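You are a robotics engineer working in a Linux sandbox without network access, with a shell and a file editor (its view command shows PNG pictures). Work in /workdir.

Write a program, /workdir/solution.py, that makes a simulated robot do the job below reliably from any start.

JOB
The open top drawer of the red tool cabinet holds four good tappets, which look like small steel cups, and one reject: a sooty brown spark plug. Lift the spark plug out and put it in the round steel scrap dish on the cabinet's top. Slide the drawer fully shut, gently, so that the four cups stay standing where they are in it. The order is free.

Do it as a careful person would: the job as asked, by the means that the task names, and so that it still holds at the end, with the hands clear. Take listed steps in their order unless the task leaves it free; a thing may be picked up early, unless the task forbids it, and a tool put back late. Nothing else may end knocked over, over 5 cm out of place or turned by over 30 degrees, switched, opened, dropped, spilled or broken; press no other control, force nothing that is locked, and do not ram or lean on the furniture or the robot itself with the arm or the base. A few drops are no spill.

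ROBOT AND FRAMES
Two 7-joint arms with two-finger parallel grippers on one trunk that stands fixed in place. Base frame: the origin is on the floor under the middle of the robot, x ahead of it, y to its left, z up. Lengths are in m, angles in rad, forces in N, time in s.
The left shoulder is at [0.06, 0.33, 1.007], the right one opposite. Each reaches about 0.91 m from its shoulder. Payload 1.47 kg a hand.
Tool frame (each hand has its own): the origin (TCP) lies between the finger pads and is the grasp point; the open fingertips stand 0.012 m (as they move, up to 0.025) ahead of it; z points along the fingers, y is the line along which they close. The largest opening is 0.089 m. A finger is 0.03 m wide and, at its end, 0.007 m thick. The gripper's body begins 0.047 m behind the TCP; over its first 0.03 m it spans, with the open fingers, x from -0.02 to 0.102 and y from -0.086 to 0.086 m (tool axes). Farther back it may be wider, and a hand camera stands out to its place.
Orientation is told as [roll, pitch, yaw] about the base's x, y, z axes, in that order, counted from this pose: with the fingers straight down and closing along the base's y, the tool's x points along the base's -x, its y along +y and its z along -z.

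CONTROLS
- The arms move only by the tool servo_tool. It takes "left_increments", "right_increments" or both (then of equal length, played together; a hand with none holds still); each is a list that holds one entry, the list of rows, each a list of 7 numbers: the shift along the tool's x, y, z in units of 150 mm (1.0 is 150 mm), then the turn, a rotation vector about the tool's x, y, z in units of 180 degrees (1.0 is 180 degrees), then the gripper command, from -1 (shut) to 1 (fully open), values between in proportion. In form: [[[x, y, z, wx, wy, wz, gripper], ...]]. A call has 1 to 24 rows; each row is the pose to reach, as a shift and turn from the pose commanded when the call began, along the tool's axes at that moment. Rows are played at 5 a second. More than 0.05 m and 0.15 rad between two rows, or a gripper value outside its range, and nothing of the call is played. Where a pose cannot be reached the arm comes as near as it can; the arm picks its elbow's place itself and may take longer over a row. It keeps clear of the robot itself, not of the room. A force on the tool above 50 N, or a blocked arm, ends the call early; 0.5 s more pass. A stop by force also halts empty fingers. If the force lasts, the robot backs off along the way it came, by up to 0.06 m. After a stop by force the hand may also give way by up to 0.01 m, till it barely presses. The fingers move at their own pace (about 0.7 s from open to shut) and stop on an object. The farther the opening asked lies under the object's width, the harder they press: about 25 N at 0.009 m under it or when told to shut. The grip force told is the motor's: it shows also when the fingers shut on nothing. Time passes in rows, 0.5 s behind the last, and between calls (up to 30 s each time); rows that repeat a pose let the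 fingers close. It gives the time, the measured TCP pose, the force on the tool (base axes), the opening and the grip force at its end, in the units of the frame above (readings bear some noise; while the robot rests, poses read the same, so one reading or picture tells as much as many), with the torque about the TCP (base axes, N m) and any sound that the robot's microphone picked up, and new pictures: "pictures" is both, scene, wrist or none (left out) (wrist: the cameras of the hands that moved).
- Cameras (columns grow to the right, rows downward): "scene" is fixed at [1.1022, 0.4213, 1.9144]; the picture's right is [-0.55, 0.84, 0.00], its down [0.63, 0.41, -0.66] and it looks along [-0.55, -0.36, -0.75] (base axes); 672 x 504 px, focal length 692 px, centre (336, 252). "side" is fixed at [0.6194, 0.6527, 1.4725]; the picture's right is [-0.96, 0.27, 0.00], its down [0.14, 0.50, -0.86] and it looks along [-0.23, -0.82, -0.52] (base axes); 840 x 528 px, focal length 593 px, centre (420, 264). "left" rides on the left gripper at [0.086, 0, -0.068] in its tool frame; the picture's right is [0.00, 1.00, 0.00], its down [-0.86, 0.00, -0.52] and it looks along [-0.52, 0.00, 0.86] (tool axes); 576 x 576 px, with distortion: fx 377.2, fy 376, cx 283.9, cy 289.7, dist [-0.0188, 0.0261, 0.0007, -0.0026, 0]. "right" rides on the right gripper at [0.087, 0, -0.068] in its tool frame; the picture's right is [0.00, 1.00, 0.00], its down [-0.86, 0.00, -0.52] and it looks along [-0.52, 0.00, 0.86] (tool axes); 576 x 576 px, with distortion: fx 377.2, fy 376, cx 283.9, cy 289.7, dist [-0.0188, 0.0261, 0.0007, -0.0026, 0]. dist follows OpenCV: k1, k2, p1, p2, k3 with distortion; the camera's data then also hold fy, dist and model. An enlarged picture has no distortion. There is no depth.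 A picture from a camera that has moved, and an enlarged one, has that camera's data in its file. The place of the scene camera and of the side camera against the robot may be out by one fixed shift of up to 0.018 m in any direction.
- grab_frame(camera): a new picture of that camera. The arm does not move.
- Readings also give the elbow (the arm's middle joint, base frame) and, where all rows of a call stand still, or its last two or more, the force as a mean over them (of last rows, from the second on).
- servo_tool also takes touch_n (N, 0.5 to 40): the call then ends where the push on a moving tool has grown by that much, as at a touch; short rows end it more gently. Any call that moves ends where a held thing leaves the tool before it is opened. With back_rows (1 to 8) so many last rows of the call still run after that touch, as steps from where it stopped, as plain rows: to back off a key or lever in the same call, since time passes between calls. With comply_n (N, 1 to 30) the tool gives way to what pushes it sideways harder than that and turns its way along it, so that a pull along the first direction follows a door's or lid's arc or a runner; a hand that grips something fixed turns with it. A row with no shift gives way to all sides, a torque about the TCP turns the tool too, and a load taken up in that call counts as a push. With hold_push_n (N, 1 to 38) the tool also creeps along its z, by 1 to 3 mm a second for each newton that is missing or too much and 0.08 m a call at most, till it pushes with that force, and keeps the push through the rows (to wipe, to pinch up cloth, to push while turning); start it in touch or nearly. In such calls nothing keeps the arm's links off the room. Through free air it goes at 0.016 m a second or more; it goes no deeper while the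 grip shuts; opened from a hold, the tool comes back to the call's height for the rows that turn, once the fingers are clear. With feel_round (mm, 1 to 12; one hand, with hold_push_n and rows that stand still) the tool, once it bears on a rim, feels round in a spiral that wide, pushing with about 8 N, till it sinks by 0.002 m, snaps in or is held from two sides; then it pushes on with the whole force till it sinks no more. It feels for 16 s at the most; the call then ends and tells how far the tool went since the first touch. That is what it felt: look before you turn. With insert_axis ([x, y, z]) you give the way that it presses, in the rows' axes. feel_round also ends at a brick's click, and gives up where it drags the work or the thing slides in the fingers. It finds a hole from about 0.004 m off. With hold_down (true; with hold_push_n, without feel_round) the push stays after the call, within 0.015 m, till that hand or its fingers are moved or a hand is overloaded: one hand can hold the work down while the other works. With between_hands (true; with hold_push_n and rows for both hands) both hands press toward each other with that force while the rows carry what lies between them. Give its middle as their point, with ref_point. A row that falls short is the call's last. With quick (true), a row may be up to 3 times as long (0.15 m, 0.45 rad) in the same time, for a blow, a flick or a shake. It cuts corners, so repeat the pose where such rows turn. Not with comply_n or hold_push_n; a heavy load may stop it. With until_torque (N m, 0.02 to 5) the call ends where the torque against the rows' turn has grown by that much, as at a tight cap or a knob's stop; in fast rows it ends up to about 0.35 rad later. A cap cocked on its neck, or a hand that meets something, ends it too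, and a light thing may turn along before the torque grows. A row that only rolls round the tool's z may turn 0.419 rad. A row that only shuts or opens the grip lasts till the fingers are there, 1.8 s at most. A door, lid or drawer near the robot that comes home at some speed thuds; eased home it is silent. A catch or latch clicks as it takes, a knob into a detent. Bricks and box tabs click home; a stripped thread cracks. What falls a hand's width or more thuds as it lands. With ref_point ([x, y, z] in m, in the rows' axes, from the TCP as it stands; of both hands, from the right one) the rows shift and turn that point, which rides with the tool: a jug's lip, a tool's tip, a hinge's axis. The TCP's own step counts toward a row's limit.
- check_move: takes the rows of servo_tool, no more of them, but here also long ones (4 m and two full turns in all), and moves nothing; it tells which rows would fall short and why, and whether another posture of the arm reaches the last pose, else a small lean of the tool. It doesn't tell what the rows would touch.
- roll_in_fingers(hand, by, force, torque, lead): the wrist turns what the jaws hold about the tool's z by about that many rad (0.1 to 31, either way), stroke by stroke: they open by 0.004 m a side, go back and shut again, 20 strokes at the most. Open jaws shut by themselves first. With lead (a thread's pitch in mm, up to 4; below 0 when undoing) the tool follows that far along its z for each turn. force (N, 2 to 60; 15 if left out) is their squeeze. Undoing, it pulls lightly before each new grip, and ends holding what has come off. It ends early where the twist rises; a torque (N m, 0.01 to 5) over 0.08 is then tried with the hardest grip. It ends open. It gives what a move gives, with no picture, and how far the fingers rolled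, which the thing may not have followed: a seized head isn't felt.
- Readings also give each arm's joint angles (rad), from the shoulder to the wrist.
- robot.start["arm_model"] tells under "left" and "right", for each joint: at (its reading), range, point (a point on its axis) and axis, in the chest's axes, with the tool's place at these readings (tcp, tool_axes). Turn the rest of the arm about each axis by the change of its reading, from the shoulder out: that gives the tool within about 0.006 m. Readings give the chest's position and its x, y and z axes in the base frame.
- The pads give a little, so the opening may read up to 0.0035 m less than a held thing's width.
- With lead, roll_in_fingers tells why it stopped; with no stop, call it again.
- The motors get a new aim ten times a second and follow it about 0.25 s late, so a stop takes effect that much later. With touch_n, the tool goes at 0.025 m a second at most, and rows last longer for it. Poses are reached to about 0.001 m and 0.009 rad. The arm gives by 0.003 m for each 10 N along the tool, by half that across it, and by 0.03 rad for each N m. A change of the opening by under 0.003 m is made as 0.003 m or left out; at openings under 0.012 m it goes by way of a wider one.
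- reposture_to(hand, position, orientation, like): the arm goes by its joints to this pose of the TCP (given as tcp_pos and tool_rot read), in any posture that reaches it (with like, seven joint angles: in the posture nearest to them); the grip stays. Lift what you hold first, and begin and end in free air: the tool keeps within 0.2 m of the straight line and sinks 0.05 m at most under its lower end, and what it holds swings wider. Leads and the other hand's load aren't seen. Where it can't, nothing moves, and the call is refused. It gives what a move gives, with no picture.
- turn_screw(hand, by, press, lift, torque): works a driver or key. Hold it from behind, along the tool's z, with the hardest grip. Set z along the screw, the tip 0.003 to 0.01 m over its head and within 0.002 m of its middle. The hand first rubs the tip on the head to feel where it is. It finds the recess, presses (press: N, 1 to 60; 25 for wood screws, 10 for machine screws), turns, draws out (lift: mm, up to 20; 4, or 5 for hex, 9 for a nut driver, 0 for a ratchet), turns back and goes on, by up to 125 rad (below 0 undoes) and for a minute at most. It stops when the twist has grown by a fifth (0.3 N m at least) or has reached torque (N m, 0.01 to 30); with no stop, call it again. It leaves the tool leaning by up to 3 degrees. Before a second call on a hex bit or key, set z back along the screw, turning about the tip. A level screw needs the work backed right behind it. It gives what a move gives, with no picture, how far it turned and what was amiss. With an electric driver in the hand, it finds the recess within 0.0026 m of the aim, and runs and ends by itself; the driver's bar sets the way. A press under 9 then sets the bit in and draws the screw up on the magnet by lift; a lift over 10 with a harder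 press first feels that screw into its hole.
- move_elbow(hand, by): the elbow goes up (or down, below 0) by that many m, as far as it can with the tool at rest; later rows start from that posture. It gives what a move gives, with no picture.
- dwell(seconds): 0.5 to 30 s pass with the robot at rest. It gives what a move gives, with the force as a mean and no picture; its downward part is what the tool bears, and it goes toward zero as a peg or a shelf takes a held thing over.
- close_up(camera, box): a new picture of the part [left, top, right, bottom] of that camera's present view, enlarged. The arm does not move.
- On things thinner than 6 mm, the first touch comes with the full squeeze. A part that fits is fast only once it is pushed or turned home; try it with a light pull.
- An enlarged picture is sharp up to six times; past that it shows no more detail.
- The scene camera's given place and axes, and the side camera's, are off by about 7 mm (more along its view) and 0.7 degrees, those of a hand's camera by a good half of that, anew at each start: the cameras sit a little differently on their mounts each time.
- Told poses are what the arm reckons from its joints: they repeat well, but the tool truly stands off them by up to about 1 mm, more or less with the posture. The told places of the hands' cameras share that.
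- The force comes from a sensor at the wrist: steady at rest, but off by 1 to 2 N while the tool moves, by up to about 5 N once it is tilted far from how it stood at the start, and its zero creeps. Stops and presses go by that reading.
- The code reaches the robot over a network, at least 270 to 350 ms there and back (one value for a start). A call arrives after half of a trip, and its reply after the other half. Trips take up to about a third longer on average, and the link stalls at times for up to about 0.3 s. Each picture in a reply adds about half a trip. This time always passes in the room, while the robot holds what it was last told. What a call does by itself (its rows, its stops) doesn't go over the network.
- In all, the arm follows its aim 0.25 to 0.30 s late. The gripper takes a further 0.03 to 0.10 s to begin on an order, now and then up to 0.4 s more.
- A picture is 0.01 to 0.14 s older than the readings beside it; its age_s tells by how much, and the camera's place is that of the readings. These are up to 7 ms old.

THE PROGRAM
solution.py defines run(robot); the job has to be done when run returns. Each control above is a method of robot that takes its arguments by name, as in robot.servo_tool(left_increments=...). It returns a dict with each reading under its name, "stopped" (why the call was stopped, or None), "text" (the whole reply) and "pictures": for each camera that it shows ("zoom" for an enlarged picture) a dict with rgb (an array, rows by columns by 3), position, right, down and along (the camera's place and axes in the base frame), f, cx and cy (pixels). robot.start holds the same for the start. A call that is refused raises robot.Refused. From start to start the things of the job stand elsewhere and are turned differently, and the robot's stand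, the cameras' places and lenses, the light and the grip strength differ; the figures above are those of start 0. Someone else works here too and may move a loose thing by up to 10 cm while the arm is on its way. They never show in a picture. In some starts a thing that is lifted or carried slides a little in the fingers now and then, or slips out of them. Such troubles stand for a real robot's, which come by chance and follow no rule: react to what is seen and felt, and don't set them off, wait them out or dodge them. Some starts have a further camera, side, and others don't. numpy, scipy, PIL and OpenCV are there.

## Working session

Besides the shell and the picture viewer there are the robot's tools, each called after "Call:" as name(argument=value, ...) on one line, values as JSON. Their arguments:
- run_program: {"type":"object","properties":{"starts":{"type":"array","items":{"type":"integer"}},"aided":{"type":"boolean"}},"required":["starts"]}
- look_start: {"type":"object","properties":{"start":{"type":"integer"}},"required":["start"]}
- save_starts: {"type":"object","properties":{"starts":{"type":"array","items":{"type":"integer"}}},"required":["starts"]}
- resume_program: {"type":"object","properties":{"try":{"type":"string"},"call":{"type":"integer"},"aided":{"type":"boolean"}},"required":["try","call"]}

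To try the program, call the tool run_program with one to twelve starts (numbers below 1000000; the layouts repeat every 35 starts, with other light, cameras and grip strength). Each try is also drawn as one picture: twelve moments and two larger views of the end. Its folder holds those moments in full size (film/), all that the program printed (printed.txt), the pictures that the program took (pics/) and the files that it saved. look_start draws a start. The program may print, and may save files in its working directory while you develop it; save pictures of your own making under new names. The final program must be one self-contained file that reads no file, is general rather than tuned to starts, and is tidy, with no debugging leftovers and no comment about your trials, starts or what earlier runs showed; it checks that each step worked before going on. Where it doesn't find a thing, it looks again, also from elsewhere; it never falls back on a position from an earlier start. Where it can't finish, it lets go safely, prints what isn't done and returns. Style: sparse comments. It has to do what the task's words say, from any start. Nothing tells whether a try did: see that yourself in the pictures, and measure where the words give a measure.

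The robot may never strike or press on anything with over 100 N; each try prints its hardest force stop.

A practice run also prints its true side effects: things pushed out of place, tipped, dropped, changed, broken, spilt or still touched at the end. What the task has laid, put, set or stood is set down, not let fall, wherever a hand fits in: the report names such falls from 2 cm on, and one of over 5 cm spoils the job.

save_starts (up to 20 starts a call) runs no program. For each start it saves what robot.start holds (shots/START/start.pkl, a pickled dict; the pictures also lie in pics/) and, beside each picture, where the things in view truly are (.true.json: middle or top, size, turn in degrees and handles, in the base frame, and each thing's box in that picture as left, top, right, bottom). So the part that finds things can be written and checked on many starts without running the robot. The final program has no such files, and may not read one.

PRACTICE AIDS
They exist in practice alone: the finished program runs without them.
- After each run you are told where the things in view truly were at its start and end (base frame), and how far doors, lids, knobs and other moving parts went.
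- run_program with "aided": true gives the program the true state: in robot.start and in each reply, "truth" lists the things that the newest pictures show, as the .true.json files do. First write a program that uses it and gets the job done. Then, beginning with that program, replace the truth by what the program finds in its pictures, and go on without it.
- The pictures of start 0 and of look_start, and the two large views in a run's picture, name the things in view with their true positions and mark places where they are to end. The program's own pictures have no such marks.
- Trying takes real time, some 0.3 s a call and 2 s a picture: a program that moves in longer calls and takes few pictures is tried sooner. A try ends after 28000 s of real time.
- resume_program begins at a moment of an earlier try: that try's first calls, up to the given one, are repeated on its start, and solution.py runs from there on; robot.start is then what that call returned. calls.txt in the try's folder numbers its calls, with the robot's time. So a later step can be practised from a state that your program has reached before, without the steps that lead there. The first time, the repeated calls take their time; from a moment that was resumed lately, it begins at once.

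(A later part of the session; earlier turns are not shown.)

```bash
cd /workdir && cat src/c_plan.py
```

```text
# ---------------------------------------------------------------- planning

SUPPORT = {"drawer": FLOOR_Z, "top": MAT_Z, "dish": DISH_FLOOR_Z}
TIGHT, FAIR, ROOMY = 0.004, 0.008, 0.014
PLAY = 0.008


class Terrain:
    """The heights of all that a hand may meet, widened sideways by a margin."""
    STEP, CORNER = 0.002, np.array([-0.52, -0.46])

    def __init__(self, cabinet, dish, cups, clutter, nuts):
        self.cabinet = cabinet
        u, v = np.meshgrid(np.arange(self.CORNER[0], 0.5, self.STEP), np.arange(self.CORNER[1], 0.46, self.STEP))
        opening, side = cabinet.opening, abs(v)
        height = np.zeros(u.shape, np.float32)
        height[(u < HANDLE_DEPTH) & (side < HALF_WIDTH)] = FLOOR_Z
        height[(u < opening) & (side < PANEL_V)] = SIDE_Z
        height[(u < opening) & (side < SIDE_V)] = FLOOR_Z
        height[(u > opening - PANEL_THICK - 0.005) & (u < opening + HANDLE_DEPTH) & (side < PANEL_V)] = PANEL_Z
        height[(u < 0) & (side < HALF_WIDTH)] = RIM_Z
        height[(u < -RIM_WIDTH) & (u > RIM_WIDTH - DEPTH) & (side < HALF_WIDTH - RIM_WIDTH)] = MAT_Z
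        height[u < -DEPTH] = 3  # the wall behind

        def distance(point):
            pu, pv = cabinet.local(point)
            return np.hypot(u - pu, v - pv)

        for cup in cups:
            height = np.maximum(height, CUP_Z * (distance(cup) < CUP_R + 0.001))
        if len(clutter):
            height[self.cells(clutter)] = MAT_Z + CLUTTER_HEIGHT
        r = distance(dish)
        bowl = np.interp(r, [DISH_FLOOR_R, DISH_R - 0.003], [DISH_FLOOR_Z + WASHER_HEIGHT, DISH_Z])
        height = np.float32(np.where(r < DISH_R + 0.002, bowl, height))
        scrap = np.float32(r < DISH_R) * (DISH_FLOOR_Z + NUT_HEIGHT)
        if nuts is not None:
            taken = np.zeros_like(scrap)
            taken[self.cells(nuts)] = 1
            scrap *= taken
        self.maps = {margin: np.maximum(cv2.dilate(height, disc(margin / self.STEP)), scrap)
                     for margin in (TIGHT, FAIR, ROOMY)}

    def cells(self, points):
        u, v = self.cabinet.local(points)
        return (np.clip(np.rint((v - self.CORNER[1]) / self.STEP).astype(int), 0, 459),
                np.clip(np.rint((u - self.CORNER[0]) / self.STEP).astype(int), 0, 509))

    def gap(self, positions, rotations, points, margin):
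        """How far each pose of the tool could sink before one of its points touches."""
        gaps = []
        for k in range(0, len(positions), 200):
            placed = positions[k:k + 200, None] + points @ np.swapaxes(rotations[k:k + 200], 1, 2)
            gaps.append((placed[..., 2] - self.maps[margin][self.cells(placed)]).min(1))
        return np.concatenate(gaps) if gaps else np.zeros(0)

    def clear(self, path, points, margin, gap=0.0):
        return self.gap(np.array([q.p for q in path]), np.array([q.R for q in path]), points, margin).min() > gap


class Reach:
    """What one arm can reach. Twist is the camera side's heading, counted from away from the shoulder."""
    SPARE, TWIST, NEAR = 0.008, 2.9, 0.26

    def __init__(self, model, chest):
        joints, tcp, tool = (np.array(model[k]) for k in ("point", "tcp", "tool_axes"))
        self.shoulder = chest + joints[1]
        self.length = np.linalg.norm(joints[3] - joints[1]) + np.linalg.norm(joints[5] - joints[3])
        self.back = (tcp - joints[5]) @ tool[:, 2]
        self.aside = np.linalg.norm(np.cross(tcp - joints[5], tool[:, 2]))
        self.twist_sign = -np.sign(model["axis"][6] @ tool[:, 2])
        self.failed = []

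    def bearing(self, p):
        return np.arctan2(p[..., 1] - self.shoulder[1], p[..., 0] - self.shoulder[0])

    def radius(self, p):
        return apart(p, self.shoulder)

    def slack(self, p, R):
        d = p - self.back * R[..., 2] - self.shoulder
        axial, radial = np.sum(d * R[..., 2], -1), np.linalg.norm(np.cross(d, R[..., 2]), axis=-1)
        return self.length - np.hypot(axial, radial - self.aside)

    def split(self, p, R):
        """The tool's tilt from straight down, as a rotation vector, and its twist."""
        axis = np.cross(-UP, R[..., 2])
        sine = np.linalg.norm(axis, axis=-1, keepdims=True)
        tilt = axis * np.arctan2(sine, -R[..., 2, 2:]) / np.maximum(sine, 1e-9)
        flat = turn(-tilt) @ R
        return tilt, wrap(np.arctan2(flat[..., 1, 0], flat[..., 0, 0]) - self.bearing(p))

    def cost(self, p, R):
        slack, twist = self.slack(p, R), abs(self.split(p, R)[1])
        possible = (slack > self.SPARE) & (twist < np.pi - 0.02) & (self.radius(p) > self.NEAR)
        cost = ramp(slack, 0.03, 0) + 2 * ramp(twist, self.TWIST - 0.2, np.pi)
        for pose in self.failed:
            cost += 3 * (apart(p, pose.p) < 0.04) * (np.sum(R * pose.R, axis=(-2, -1)) > 1 + 2 * np.cos(0.3))
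        return np.where(possible, cost, np.inf)

    def stretched(self, pose):
        """The pose with the fingers leaning outward as far as it takes to reach it."""
        leans = np.radians(np.arange(0, 70, 0.5))
        R = turn(np.outer(leans, level(self.bearing(pose.p) - np.pi / 2))) @ pose.R
        reached = self.slack(pose.p, R) >= self.SPARE - 0.002
        if not reached.any():
            raise Trouble("a place is out of reach")
        return Pose(pose.p, R[np.argmax(reached)])

    def path(self, start, goal, twist=None, fine=0.004):
        """Close poses along a straight line, turning the way round that the last joint allows."""
        (tilt0, twist0), (tilt1, twist1) = self.split(start.p, start.R), self.split(goal.p, goal.R)
        if twist is not None:
            twist0 = twist + wrap(twist0 - twist)
        if abs(wrap(twist1 - twist0)) < 0.4 and abs(twist0 + wrap(twist1 - twist0)) < np.pi + 0.2:
            twist1 = twist0 + wrap(twist1 - twist0)
        angle = abs(twist1 - twist0) + np.linalg.norm(tilt1 - tilt0)
        poses = []
        for k in np.linspace(0, 1, 2 + int(max(np.linalg.norm(goal.p - start.p), angle / 5) / fine)):
            p = start.p + k * (goal.p - start.p)
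            least = min(self.NEAR, self.radius(start.p), self.radius(goal.p))
            p = p + level(self.bearing(p)) * max(0, least - self.radius(p))
            R = turn(tilt0 + k * (tilt1 - tilt0)) @ upright(self.bearing(p) + twist0 + k * (twist1 - twist0))
            poses.append(self.stretched(Pose(p, R)))
        return poses


def plan_grasps(arm, terrain, plug):
    """Ways to take the plug across its axis, the best first."""
    flip, skew, lean, roll, offset, width = grid(
        (0, np.pi), np.radians([0, -12, 12, -24, 24]), np.radians(np.arange(-24, 25, 4)),
        np.radians(np.arange(-12, 13, 4)), (0, -0.005, 0.005, -0.009, 0.009, -0.022, 0.024), (0.044, 0.034))
    heading = np.arctan2(plug.axis[1], plug.axis[0]) + flip + skew
    R = upright(heading) @ Rotation.from_euler("YX", np.stack([lean, roll], 1)).as_matrix()
    tip = fingertip(HEXAGON_WIDTH)
    corner = PAD_HALF * abs(R[:, 2, 0]) + (width / 2 + 0.007) * abs(R[:, 2, 1]) - tip * R[:, 2, 2]
    depth = (PLUG_R - 0.001 - corner - offset * R[:, 2, 0]) / R[:, 2, 2]
    held = np.stack([offset, 0 * offset, depth], 1)
    hexagon = plug.body + HEXAGON * plug.axis
    hexagon[2] = SUPPORT[plug.place] + PLUG_R
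    p = hexagon - np.einsum("nij,nj->ni", R, held)
    thin = abs(offset) > PAD_HALF
    bite = tip - depth + np.where(thin, abs(offset * R[:, 2, 0]) * np.sign(offset * R[:, 2, 0]), 0)
    cost = ((0.0095 - np.minimum(bite, 0.0095)) / 0.002 + (offset / 0.009) ** 2 * np.where(thin, 0.7, 0.8)
            + abs(skew) * 8 + 0.7 * (width < 0.04) + arm.reach.cost(p, R))
    cost[bite < 0.0045] = np.inf
    grasps, counts = [], {}
    order = np.argsort(cost)[:min(3000, np.isfinite(cost).sum())]
    for opening in np.unique(width):
        chosen, points = order[width[order] == opening], arm.points(opening)
        for margin, price in ((TIGHT, np.inf), (FAIR, 2.5), (ROOMY, 1)):
            chosen = chosen[np.isfinite(cost[chosen])]
            cost[chosen[terrain.gap(p[chosen], R[chosen], points, margin) < 0]] += price
    for k in order[np.argsort(cost[order])]:
        kind = (flip[k], round(lean[k] / np.radians(8)), np.sign(roll[k]))
        if not np.isfinite(cost[k]) or len(grasps) == 8:
            break
        counts[kind] = counts.get(kind, 0) + 1
        if kind in (g[0] for g in grasps) or counts[kind] > 4:
            continue
        axis = np.array([R[k, :, 0] @ plug.axis, 0, R[k, :, 2] @ plug.axis])
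        grasp = Grasp(Pose(p[k], R[k]), width[k], held[k] - HEXAGON * unit(axis), unit(axis), cost[k])
        if can_lift(arm, terrain, grasp):
            grasps.append((kind, grasp))
    return [grasp for _, grasp in grasps]


def can_lift(arm, terrain, grasp):
    top = grasp.pose.shifted(UP * (DISH_Z + 0.04 - grasp.pose.p[2]))
    try:
        path = arm.reach.path(grasp.pose, top, fine=0.012)
    except Trouble:
        return False
    return terrain.clear(path, np.vstack([arm.points(grasp.width), plug_points(grasp.body, grasp.axis)]), TIGHT, -0.001)


def plan_release(arm, terrain, grasp, spots, prices, support):
    """The pose that lays the plug lowest at one of the spots: (cost, pose), or None."""
    twist, outward, sideways = grid(np.radians(np.arange(-165, 166, 15)), np.radians(np.arange(-8, 57, 4)),
                                    np.radians(np.arange(-16, 17, 4)))
    swing = abs(twist - arm.reach.split(arm.pose.p, arm.pose.R)[1] if arm.holds()
                else twist - arm.reach.split(grasp.pose.p, grasp.pose.R)[1])
    middle = grasp.body + PLUG_MIDDLE * grasp.axis
    options = []
    for spot, price in zip(spots, prices):
        bearing = arm.reach.bearing(spot)
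        tilt = np.outer(outward, level(bearing - np.pi / 2)) + np.outer(sideways, level(bearing))
        R = turn(tilt) @ upright(bearing + twist)
        p = np.append(spot[:2], support + PLUG_R) - R @ middle
        slope, tilt = abs((R @ grasp.axis)[:, 2]), np.linalg.norm(tilt, axis=1)
        cost = price + 0.25 * swing + tilt + 2 * slope
        guess = cost + arm.reach.cost(p, R) + 8 * slope + 5 * tilt
        k = np.argsort(guess)[:min(100, np.isfinite(guess).sum())]
        options.append((p[k], R[k], cost[k]))
    p, R, cost = (np.concatenate(part) for part in zip(*options))
    if not len(cost):
        return None
    resting = -terrain.gap(p, R, plug_points(grasp.body, grasp.axis), FAIR)
    height = 0.001 + np.maximum(resting, -terrain.gap(p, R, arm.points(HEXAGON_WIDTH + PLAY), FAIR))
    p[:, 2] += height
    cost += (height + resting) / 0.004 + 2 * (height > 0.018) + arm.reach.cost(p, R)
    cost[height > 0.035] = np.inf
    k = np.argmin(cost)
    return (cost[k], Pose(p[k], R[k])) if np.isfinite(cost[k]) else None


def plan_stroke(arm, before, after):
    """Where the shut fingers meet the drawer to slide it from one terrain to the other: (cost, pose), or None."""
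    cabinet = before.cabinet
    way = np.sign(after.cabinet.opening - cabinet.opening)
    stroke = (after.cabinet.opening - cabinet.opening) * cabinet.out
    v, skew, lean, roll = grid(np.arange(-0.2, 0.21, 0.05), np.radians([0, -20, 20, -40, 40]),
                               np.radians([0, 10, 20, 30]) * (way < 0), np.radians([0, -15, 15, -30, 30]))
    R = turn(np.outer(lean, cabinet.across) + np.outer(roll, cabinet.out)) @ upright(cabinet.yaw + skew)
    pads = np.vstack(finger_parts(0)[::3]) @ np.swapaxes(R, 1, 2)
    z = PANEL_Z - 0.021 - pads[..., 2].min(1)
    lead = np.where(pads[..., 2] + z[:, None] < PANEL_Z, way * pads @ cabinet.out, -1).max(1)
    face = cabinet.opening + (HANDLE_DEPTH if way < 0 else -PANEL_THICK - 0.005)
    p = cabinet.point(face - way * lead, v, z)
    off = -way * (FAIR + 0.006) * cabinet.out
    cost = (5 * abs(v) + 2 * abs(skew) + 3 * abs(roll) + 2 * abs(lean - np.radians(10))
            + arm.reach.cost(p + 2 * off, R) + arm.reach.cost(p + stroke - off, R))
    for terrain, at in ((before, p + off), (before, p + 2 * off), (after, p + stroke + off)):
        cost[terrain.gap(at, R, arm.points(0), FAIR) < 0.004] = np.inf
    k = np.argmin(cost)
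    return (cost[k], Pose(p[k], R[k])) if np.isfinite(cost[k]) else None
```

```bash
cd /workdir && cat src/d_act.py
```

```text
# ---------------------------------------------------------------- moving

class Arm:
    def __init__(self, robot, name, readings):
        self.robot, self.name, self.readings = robot, name, readings
        self.reach = Reach(robot.start["arm_model"][name], np.array(robot.start["chest position"]))
        self.mount, self.opening, self.grasp = Mount(), WIDE_OPEN, None
        self.camera = self.pose.R.T @ (robot.start["pictures"][name]["position"] - self.pose.p)

    def read(self, key):
        return np.array(self.readings[f"{self.name}_{key}"])

    @property
    def pose(self):
        return Pose(self.read("tcp_pos"), Rotation.from_euler("xyz", self.read("tool_rot")).as_matrix() @ upright(np.pi))

    @property
    def width(self):
        return float(self.read("gripper_width"))

    @property
    def twist(self):
        return self.reach.twist_sign * self.read("joint angles")[6]

    def holds(self):
        return self.grasp is not None and 0.006 < self.width < 0.03 and self.read("grip_force") > 5

    def points(self, width=None):
        if width is not None:
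            return hand_points(width, self.camera)
        plug = [plug_points(self.grasp.body, self.grasp.axis)] if self.holds() else []
        return np.vstack([hand_points(self.width, self.camera)] + plug)

    def view(self, picture):
        pose, view = self.pose, View(picture, self.name)
        if self.width > 0.06 and len(self.mount.shots) < 4:
            self.mount.learn(View(picture), pose, self.width)
        view.position = view.position + self.mount.shift @ view.axes
        parts = finger_parts(self.width) + ([plug_points(self.grasp.body, self.grasp.axis)] if self.holds() else [])
        view.hide([pose.p + part @ pose.R.T for part in parts])
        return view

    def send(self, control, poses, **options):
        here, grip = self.pose, min(1.0, 2 * self.opening / WIDE_OPEN - 1)
        rows = [[*(here.R.T @ (q.p - here.p) / 0.15), *(Rotation.from_matrix(here.R.T @ q.R).as_rotvec() / np.pi), grip]
                for q in poses]
        try:
            return control(**{f"{self.name}_increments": [np.array(rows, float).tolist()]}, **options)
        except self.robot.Refused as refusal:
            raise Trouble(f"a move was refused: {refusal}") from refusal

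    def play(self, poses, touch=None):
        reply = self.send(self.robot.servo_tool, poses, **({"touch_n": touch} if touch else {}))
        self.readings.update(reply)
        return reply["stopped"]

    def grip(self, width):
        self.opening = width
        self.play([self.pose] * 4)

    def follow(self, path, step, touch=None):
        """Go along a path in rows of at most this step; tell why it was stopped, if it was."""
        poses, last = [], self.pose
        for q, after in zip(path, path[1:] + [None]):
            if after is None or not after.near(last, step, min(0.12, 8 * step)):
                poses.append(q)
                last = q
        for chunk in np.array_split(poses, -(-len(poses) // 24)):
            if "fall short" in self.send(self.robot.check_move, chunk)["text"]:
                self.reach.failed.append(path[-1])
                raise Trouble(f"the {self.name} arm cannot follow a path")
            stopped = self.play(chunk, touch)
            if stopped:
                return stopped
        if not self.pose.near(path[-1], 0.002, 0.015) and self.pose.near(path[-1], 0.03, 0.12):
            return self.play(path[-1:], touch)
        return None

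    def move(self, goal, step=0.03, touch=None):
        path = self.reach.path(self.pose, goal, self.twist, min(0.004, step / 2))
        stopped = self.follow(path, step, touch)
        if stopped or not self.pose.near(path[-1], 0.005, 0.04):
            self.reach.failed.append(goal)
            raise Trouble(f"the {self.name} hand did not get there: {stopped or 'it fell short'}")

    def ease(self, goal):
        """A slow move that ends at a touch."""
        self.move(goal, 0.012, touch=8)

    def travel(self, goal, terrain, gap=0.03):
        """Up, across as low as the gap allows, and down."""
        start, points = self.pose, self.points()
        for z in np.arange(max(start.p[2], goal.p[2]), 1.35, 0.004):
            ends = [self.reach.stretched(q.shifted(UP * (z - q.p[2]))) for q in (start, goal)]
            if (terrain.clear(ends, points, ROOMY, gap)
                    and terrain.clear(self.reach.path(*ends, self.twist, 0.012), points, ROOMY, gap)):
                break
        else:
            raise Trouble("there is no free way")
        if z > start.p[2] + 0.001:
            self.ease(ends[0]) if start.p[2] < DISH_Z + 0.05 else self.move(ends[0])
        self.move(ends[1], 0.02 if self.holds() else 0.03)
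        if z > goal.p[2] + 0.001:
            self.ease(goal) if goal.p[2] < DISH_Z + 0.05 else self.move(goal)


# ---------------------------------------------------------------- the job

class Job:
    def __init__(self, robot):
        self.robot, self.readings = robot, dict(robot.start)
        self.arms = [Arm(robot, name, self.readings) for name in HANDS]
        self.fixed = [name for name in robot.start["pictures"] if name not in HANDS]
        self.cabinet = self.dish = None
        self.cups, self.clutter = [], np.zeros((0, 3))

    def terrain(self, opening=None, spare=None, nuts=None):
        cabinet = self.cabinet if opening is None else replace(self.cabinet, opening=opening)
        cups = [cup + (cabinet.opening - self.cabinet.opening) * cabinet.out for cup in self.cups
                if not (spare and spare.distance(cup) < CUP_R + 0.002)]
        clutter = self.clutter
        for point, radius in [(self.dish, DISH_R + 0.02)] + ([(spare.middle, 0.05)] if spare else []):
            clutter = clutter[apart(clutter, point) > radius]
        return Terrain(cabinet, self.dish, cups, clutter, nuts)

    def picture(self, camera):
        return self.robot.grab_frame(camera=camera)["pictures"][camera]

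    def fixed_views(self):
        return [View(self.picture(name)) for name in self.fixed]

    def look(self, *arms):
        """New views from these hands; they also correct the places of the cabinet and the cups."""
        views = [arm.view(self.picture(arm.name)) for arm in arms]
        if self.cabinet:
            for span in (0.014, 0.007):
                self.cabinet = fit_cabinet(views, self.cabinet, span)
            self.note_cups(views)
        return views

    def note_cups(self, views):
        middle = self.cabinet.point(self.cabinet.opening / 2, 0, FLOOR_Z)
        for view in sorted(views, key=lambda v: -np.linalg.norm(v.position - middle)):
            cups = find_cups(view, self.cabinet)
            self.cups = cups + [old for old in self.cups if all(apart(old, new) > 2 * CUP_R for new in cups)]

    def note_dish(self, views):
        found = [(*find_dish(view, self.cabinet), view) for view in views]
        found = [(score + 0.15 * bool(view.hand), point) for point, score, view in found
                 if score > (0.42 if apart(point, self.dish) < 0.025 else 0.55)]
        if found:
            self.dish = max(found, key=lambda f: f[0])[1]
        return bool(found)

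    def note_plug(self, views, places=("drawer", "top", "dish")):
        found = [(find_plug(view, self.cabinet, place, self.dish), view) for view in views for place in places]
        found = [(plug.score + 0.15 * bool(view.hand), plug) for plug, view in found if plug and plug.score > 0.42]
        return max(found, key=lambda f: f[0])[1] if found else None

    def survey(self):
        """Find the cabinet and the dish, looking from further places where that is needed."""
        views = [arm.view(self.robot.start["pictures"][arm.name]) for arm in self.arms]
        views += [View(self.robot.start["pictures"][name]) for name in self.fixed]
        self.cabinet = find_cabinet(views)
        for arm, bearing in itertools.product(self.arms, (0, 0.7)):
            if self.cabinet:
                break
            side = np.sign(arm.reach.shoulder[1])
            p = arm.reach.shoulder + 0.36 * level(side * bearing) + 0.27 * UP
            arm.move(Pose(p, upright(side * bearing + np.clip(arm.twist, -2.7, 2.7))))
            views += self.look(arm) + self.fixed_views()
            self.cabinet = find_cabinet(views)
        if not self.cabinet:
            raise Trouble("the cabinet was not found")
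        self.note_cups([view for view in views if view.hand])
        self.dish = self.cabinet.point(-DEPTH / 2, 0, DISH_Z)
        if not self.note_dish(views):
            self.search_dish()
        self.clutter = find_clutter(views, self.cabinet, self.dish)

    def other(self, arm):
        return next(other for other in self.arms if other is not arm)

    def park(self, arm):
        bearing = 0.45 * np.sign(arm.reach.shoulder[1])
        p = arm.reach.shoulder + 0.32 * level(bearing) + 0.23 * UP
        if np.linalg.norm(arm.pose.p - p) > 0.02:
            arm.travel(Pose(p, upright(bearing + np.clip(arm.twist, -2.6, 2.6))), self.terrain())

    def peer(self, point, arm=None):
        """Bring a hand's camera over a point and look."""
        arm = arm or min(self.arms, key=lambda a: a.reach.radius(point))
        self.park(self.other(arm))
        bearing = arm.reach.bearing(point)
        radius = np.clip(arm.reach.radius(point) - 0.04, 0.3, 0.62)
        p = np.append((arm.reach.shoulder + radius * level(bearing))[:2], 1.14)
        twist = np.clip(wrap(self.cabinet.yaw - bearing), -2.7, 2.7)
        arm.travel(Pose(p, upright(bearing + twist)), self.terrain(), 0.05)
        if not arm.holds() and arm.width < 0.08:
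            arm.grip(WIDE_OPEN)
        return self.look(arm)

    def search_dish(self, arm=None):
        if self.note_dish(self.fixed_views()):
            return
        for point in [self.dish] + [self.cabinet.point(-0.15, v, MAT_Z) for v in (0, 0.2, -0.2)]:
            if self.note_dish(self.peer(point, arm)):
                return
        raise Trouble("the dish was not found")

    def search_plug(self):
        """Look from where the hands are, then from over the dish, the drawer and the top."""
        views = self.look(*self.arms) + self.fixed_views()
        self.note_dish(views)
        plug = self.note_plug(views)
        spots = [(self.cabinet.opening / 2, v) for v in (0, 0.2, -0.2)] + [(-0.18, v) for v in (0.17, -0.17)]
        for point in [self.dish] + [self.cabinet.point(u, v, FLOOR_Z) for u, v in spots]:
            if plug:
                break
            views = self.peer(point)
            self.note_dish(views)
            plug = self.note_plug(views)
        return plug

    def plan_in_dish(self, arm, terrain, grasp, spread=0.0):
        if spread:
            shifts = grid(*[np.linspace(-spread, spread, 9)] * 2, [0]).T
            shifts = shifts[np.linalg.norm(shifts, axis=1) < 1.05 * spread]
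        else:
            shifts = -np.outer([0, 0.008, 0.016], level(arm.reach.bearing(self.dish)))
        return plan_release(arm, terrain, grasp, self.dish + shifts, 40 * np.linalg.norm(shifts, axis=1), DISH_FLOOR_Z)

    def plan_on_top(self, arm, terrain):
        """A free place on the top, best near the other arm."""
        spots = self.cabinet.point(*grid((-0.07, -0.15), np.arange(-0.24, 0.25, 0.06)), MAT_Z)
        spots = spots[apart(spots, self.dish) > DISH_R + 0.07]
        return plan_release(arm, terrain, arm.grasp, spots, 30 * ramp(self.other(arm).reach.radius(spots), 0.6, 1.6), MAT_Z)

    def choose_grasp(self, plug, arms):
        """The arm and grasp that serve best for both taking and laying; (None, None) if there is none."""
        terrain, best = self.terrain(spare=plug), (np.inf, None, None)
        for arm in arms:
            for grasp in plan_grasps(arm, terrain, plug):
                cost = grasp.cost
                if cost + 2 < best[0]:
                    release = self.plan_in_dish(arm, terrain, grasp)
                    cost += release[0] if release else 16 + 30 * (plug.place == "top")
                    if cost < best[0]:
                        best = cost, arm, grasp
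        return best[1:]

    def pick(self, plug):
        """Close in on the plug, looking anew at each stop, and grip it. False if it must be sought again."""
        arm = grasp = None
        for _ in range(8):
            if grasp is None:
                arm, grasp = self.choose_grasp(plug, self.arms)
                depth = self.cabinet.local(plug.middle)[0]
                cramped = plug.place == "drawer" and depth < 0.08 and (grasp is None or grasp.cost > 5)
                if cramped and self.draw_out(0.11 - depth):
                    return False
                if grasp is None:
                    raise Trouble("no grasp fits the spark plug")
            self.park(self.other(arm))
            above = grasp.pose.shifted(UP * (DISH_Z + 0.06 - grasp.pose.p[2]))
            close = grasp.pose.shifted(UP * 0.035)
            if arm.pose.near(close, 0.012, 0.12):
                break
            if arm.pose.near(arm.reach.stretched(above), 0.025, 0.25):
                arm.grip(grasp.width)
                arm.move(above)
                arm.ease(close)
            else:
                arm.travel(above, self.terrain(spare=plug))
                if arm.width < 0.08:
                    arm.grip(WIDE_OPEN)
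            seen = self.note_plug(self.look(arm), [plug.place])
            if seen is None:
                self.rise(arm)
                self.park(arm)
                return False
            moved = apart(seen.body, plug.body)
            if moved < 0.004 and seen.axis @ plug.axis > 0.995 and arm.width < 0.06:
                grasp = replace(grasp, pose=grasp.pose.shifted(seen.body - plug.body))
            else:
                grasp = self.choose_grasp(seen, [arm])[1] if moved < 0.03 else None
            plug = seen
        else:
            raise Trouble("the hand did not get to the spark plug")
        if abs(arm.width - grasp.width) > 0.004:
            arm.grip(grasp.width)
        arm.ease(close)
        arm.move(grasp.pose, 0.005, touch=8)
        arm.grasp = grasp
        arm.grip(0)
        if not arm.holds():
            arm.grasp = None
            arm.grip(grasp.width)
            raise Trouble("the fingers missed the spark plug")
        return True

    def draw_out(self, by):
        """Open the drawer further, as far as its runners and the robot's own place allow."""
        wanted = min(TRAVEL - 0.015, self.cabinet.opening + by)
        for arm in self.arms:
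            u, v = self.cabinet.local(arm.reach.shoulder)
            if abs(v) < PANEL_V + 0.08:
                wanted = min(wanted, u - HANDLE_DEPTH - 0.09)
        if wanted < self.cabinet.opening + 0.02:
            return False
        self.slide(wanted)
        return True

    def deliver(self, arm):
        """Lay the held plug in the dish, or on the top for the other arm if this one cannot reach."""
        for _ in range(5):
            terrain, dish = self.terrain(), self.dish
            release = self.plan_in_dish(arm, terrain, arm.grasp)
            if release is None:
                return self.lay_on_top(arm)
            self.carry(arm, release[1].shifted(-0.03 * release[1].R[:, 0] + 0.034 * UP), terrain)
            view, = self.look(arm)
            if not self.note_dish([view]):
                self.search_dish(arm)
            elif apart(self.dish, dish) < 0.02:
                terrain = self.terrain(nuts=find_nuts(view, self.cabinet, self.dish))
                release = self.plan_in_dish(arm, terrain, arm.grasp, spread=0.024)
                if release:
                    return self.let_go(arm, release[1], terrain)
        raise Trouble("the hand did not get over the dish")

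    def lay_on_top(self, arm):
        terrain = self.terrain()
        release = self.plan_on_top(arm, terrain)
        if release is None:
            raise Trouble("there is no place to lay the spark plug")
        self.let_go(arm, release[1], terrain)

    def carry(self, arm, goal, terrain):
        arm.travel(goal, terrain, 0.011)
        if not arm.holds():
            raise Trouble("the spark plug slipped out of the fingers")

    def let_go(self, arm, pose, terrain):
        start = pose.shifted(0.036 * UP)
        self.carry(arm, start, terrain)
        stopped = arm.follow(arm.reach.path(start, pose, arm.twist, 0.001), 0.003, touch=3)
        if stopped and arm.holds() and arm.pose.p[2] > pose.p[2] + 0.018:
            arm.reach.failed.append(pose)
            raise Trouble("something is in the way of laying the spark plug down")
        arm.grip(max(arm.width, HEXAGON_WIDTH) + PLAY)
        arm.grasp = None
        self.rise(arm)

    def rise(self, arm):
        if arm.pose.p[2] < DISH_Z + 0.055:
            arm.ease(arm.pose.shifted(UP * (DISH_Z + 0.06 - arm.pose.p[2])))
        if not arm.holds():
            arm.grasp = None
            arm.grip(WIDE_OPEN)

    def scrap_plug(self):
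        plug = None
        for _ in range(10):
            try:
                if not any(arm.holds() for arm in self.arms):
                    plug = self.search_plug()
                    if plug is None and not self.draw_out(TRAVEL):
                        break
                    if plug and plug.place == "dish":
                        return
                    if not (plug and self.pick(plug)):
                        continue
                self.deliver(next(arm for arm in self.arms if arm.holds()))
            except Trouble as trouble:
                self.recover(trouble)
        raise Trouble("the spark plug was not found" if plug is None else "all tries failed")

    def slide(self, opening):
        """Slide the drawer with the shut fingers, slowly. Shutting goes on until the drawer bears on its stop."""
        cabinet = self.cabinet
        way = np.sign(opening - cabinet.opening) * cabinet.out
        before, after = self.terrain(), self.terrain(opening)
        plans = [(plan[0], arm, plan[1]) for arm in self.arms if (plan := plan_stroke(arm, before, after))]
        if not plans:
            raise Trouble("no hand reaches the drawer")
        _, arm, contact = min(plans, key=lambda plan: plan[0])
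        self.park(self.other(arm))
        arm.travel(contact.shifted(0.12 * UP - 0.028 * way), before)
        self.look(arm)
        contact = contact.shifted(self.cabinet.point(self.cabinet.opening, 0, 0) - cabinet.point(cabinet.opening, 0, 0))
        way, length = np.sign(opening - cabinet.opening) * self.cabinet.out, abs(opening - self.cabinet.opening)
        arm.grip(0)
        arm.ease(contact.shifted(-0.028 * way))
        legs = [(0.006, 0.002, 20), (length - 0.03, 0.005, 20), (length + 0.012 * (opening == 0), 0.002, 12)]
        for distance, step, touch in legs:
            goal = contact.shifted(distance * way)
            if (goal.p - arm.pose.p) @ way > 0.001:
                stopped = arm.follow(arm.reach.path(arm.pose, goal, arm.twist, step / 4), step, touch)
                if stopped:
                    break
        done = (arm.pose.p - contact.p) @ way
        self.cups = [cup + done * way for cup in self.cups]
        self.cabinet = replace(self.cabinet, opening=max(0, self.cabinet.opening + done * (way @ self.cabinet.out)))
        arm.move(arm.pose.shifted(-0.025 * way), 0.005)
        self.rise(arm)
        self.look(arm)
        return bool(stopped)

    def shut_drawer(self):
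        for _ in range(4):
            try:
                if self.slide(0) and self.cabinet.opening < 0.006:
                    return
            except Trouble as trouble:
                self.recover(trouble)
        raise Trouble(f"it stays about {self.cabinet.opening:.3f} m open")

    def recover(self, trouble):
        print("trying again:", trouble)
        for arm in self.arms:
            with suppress(Trouble):
                self.rise(arm)

    def withdraw(self):
        """Lay down what is still held, on the top or where it came from, and take the hands away."""
        for arm in self.arms:
            with suppress(Trouble):
                if arm.holds():
                    self.lay_on_top(arm)
            with suppress(Trouble):
                if arm.holds():
                    self.let_go(arm, arm.grasp.pose, self.terrain())
            try:
                self.rise(arm)
                self.park(arm)
            except Trouble as trouble:
                print(f"not done: taking the {arm.name} hand away ({trouble})")


def run(robot):
    job = Job(robot)
    steps = [("finding the cabinet and the dish", job.survey),
             ("putting the spark plug in the dish", job.scrap_plug),
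             ("shutting the drawer", job.shut_drawer)]
    try:
        while steps:
            steps[0][1]()
            steps.pop(0)
    except Trouble as trouble:
        print(f"not done: {'; '.join(name for name, _ in steps)} ({trouble})")
    if job.cabinet:
        job.withdraw()
```

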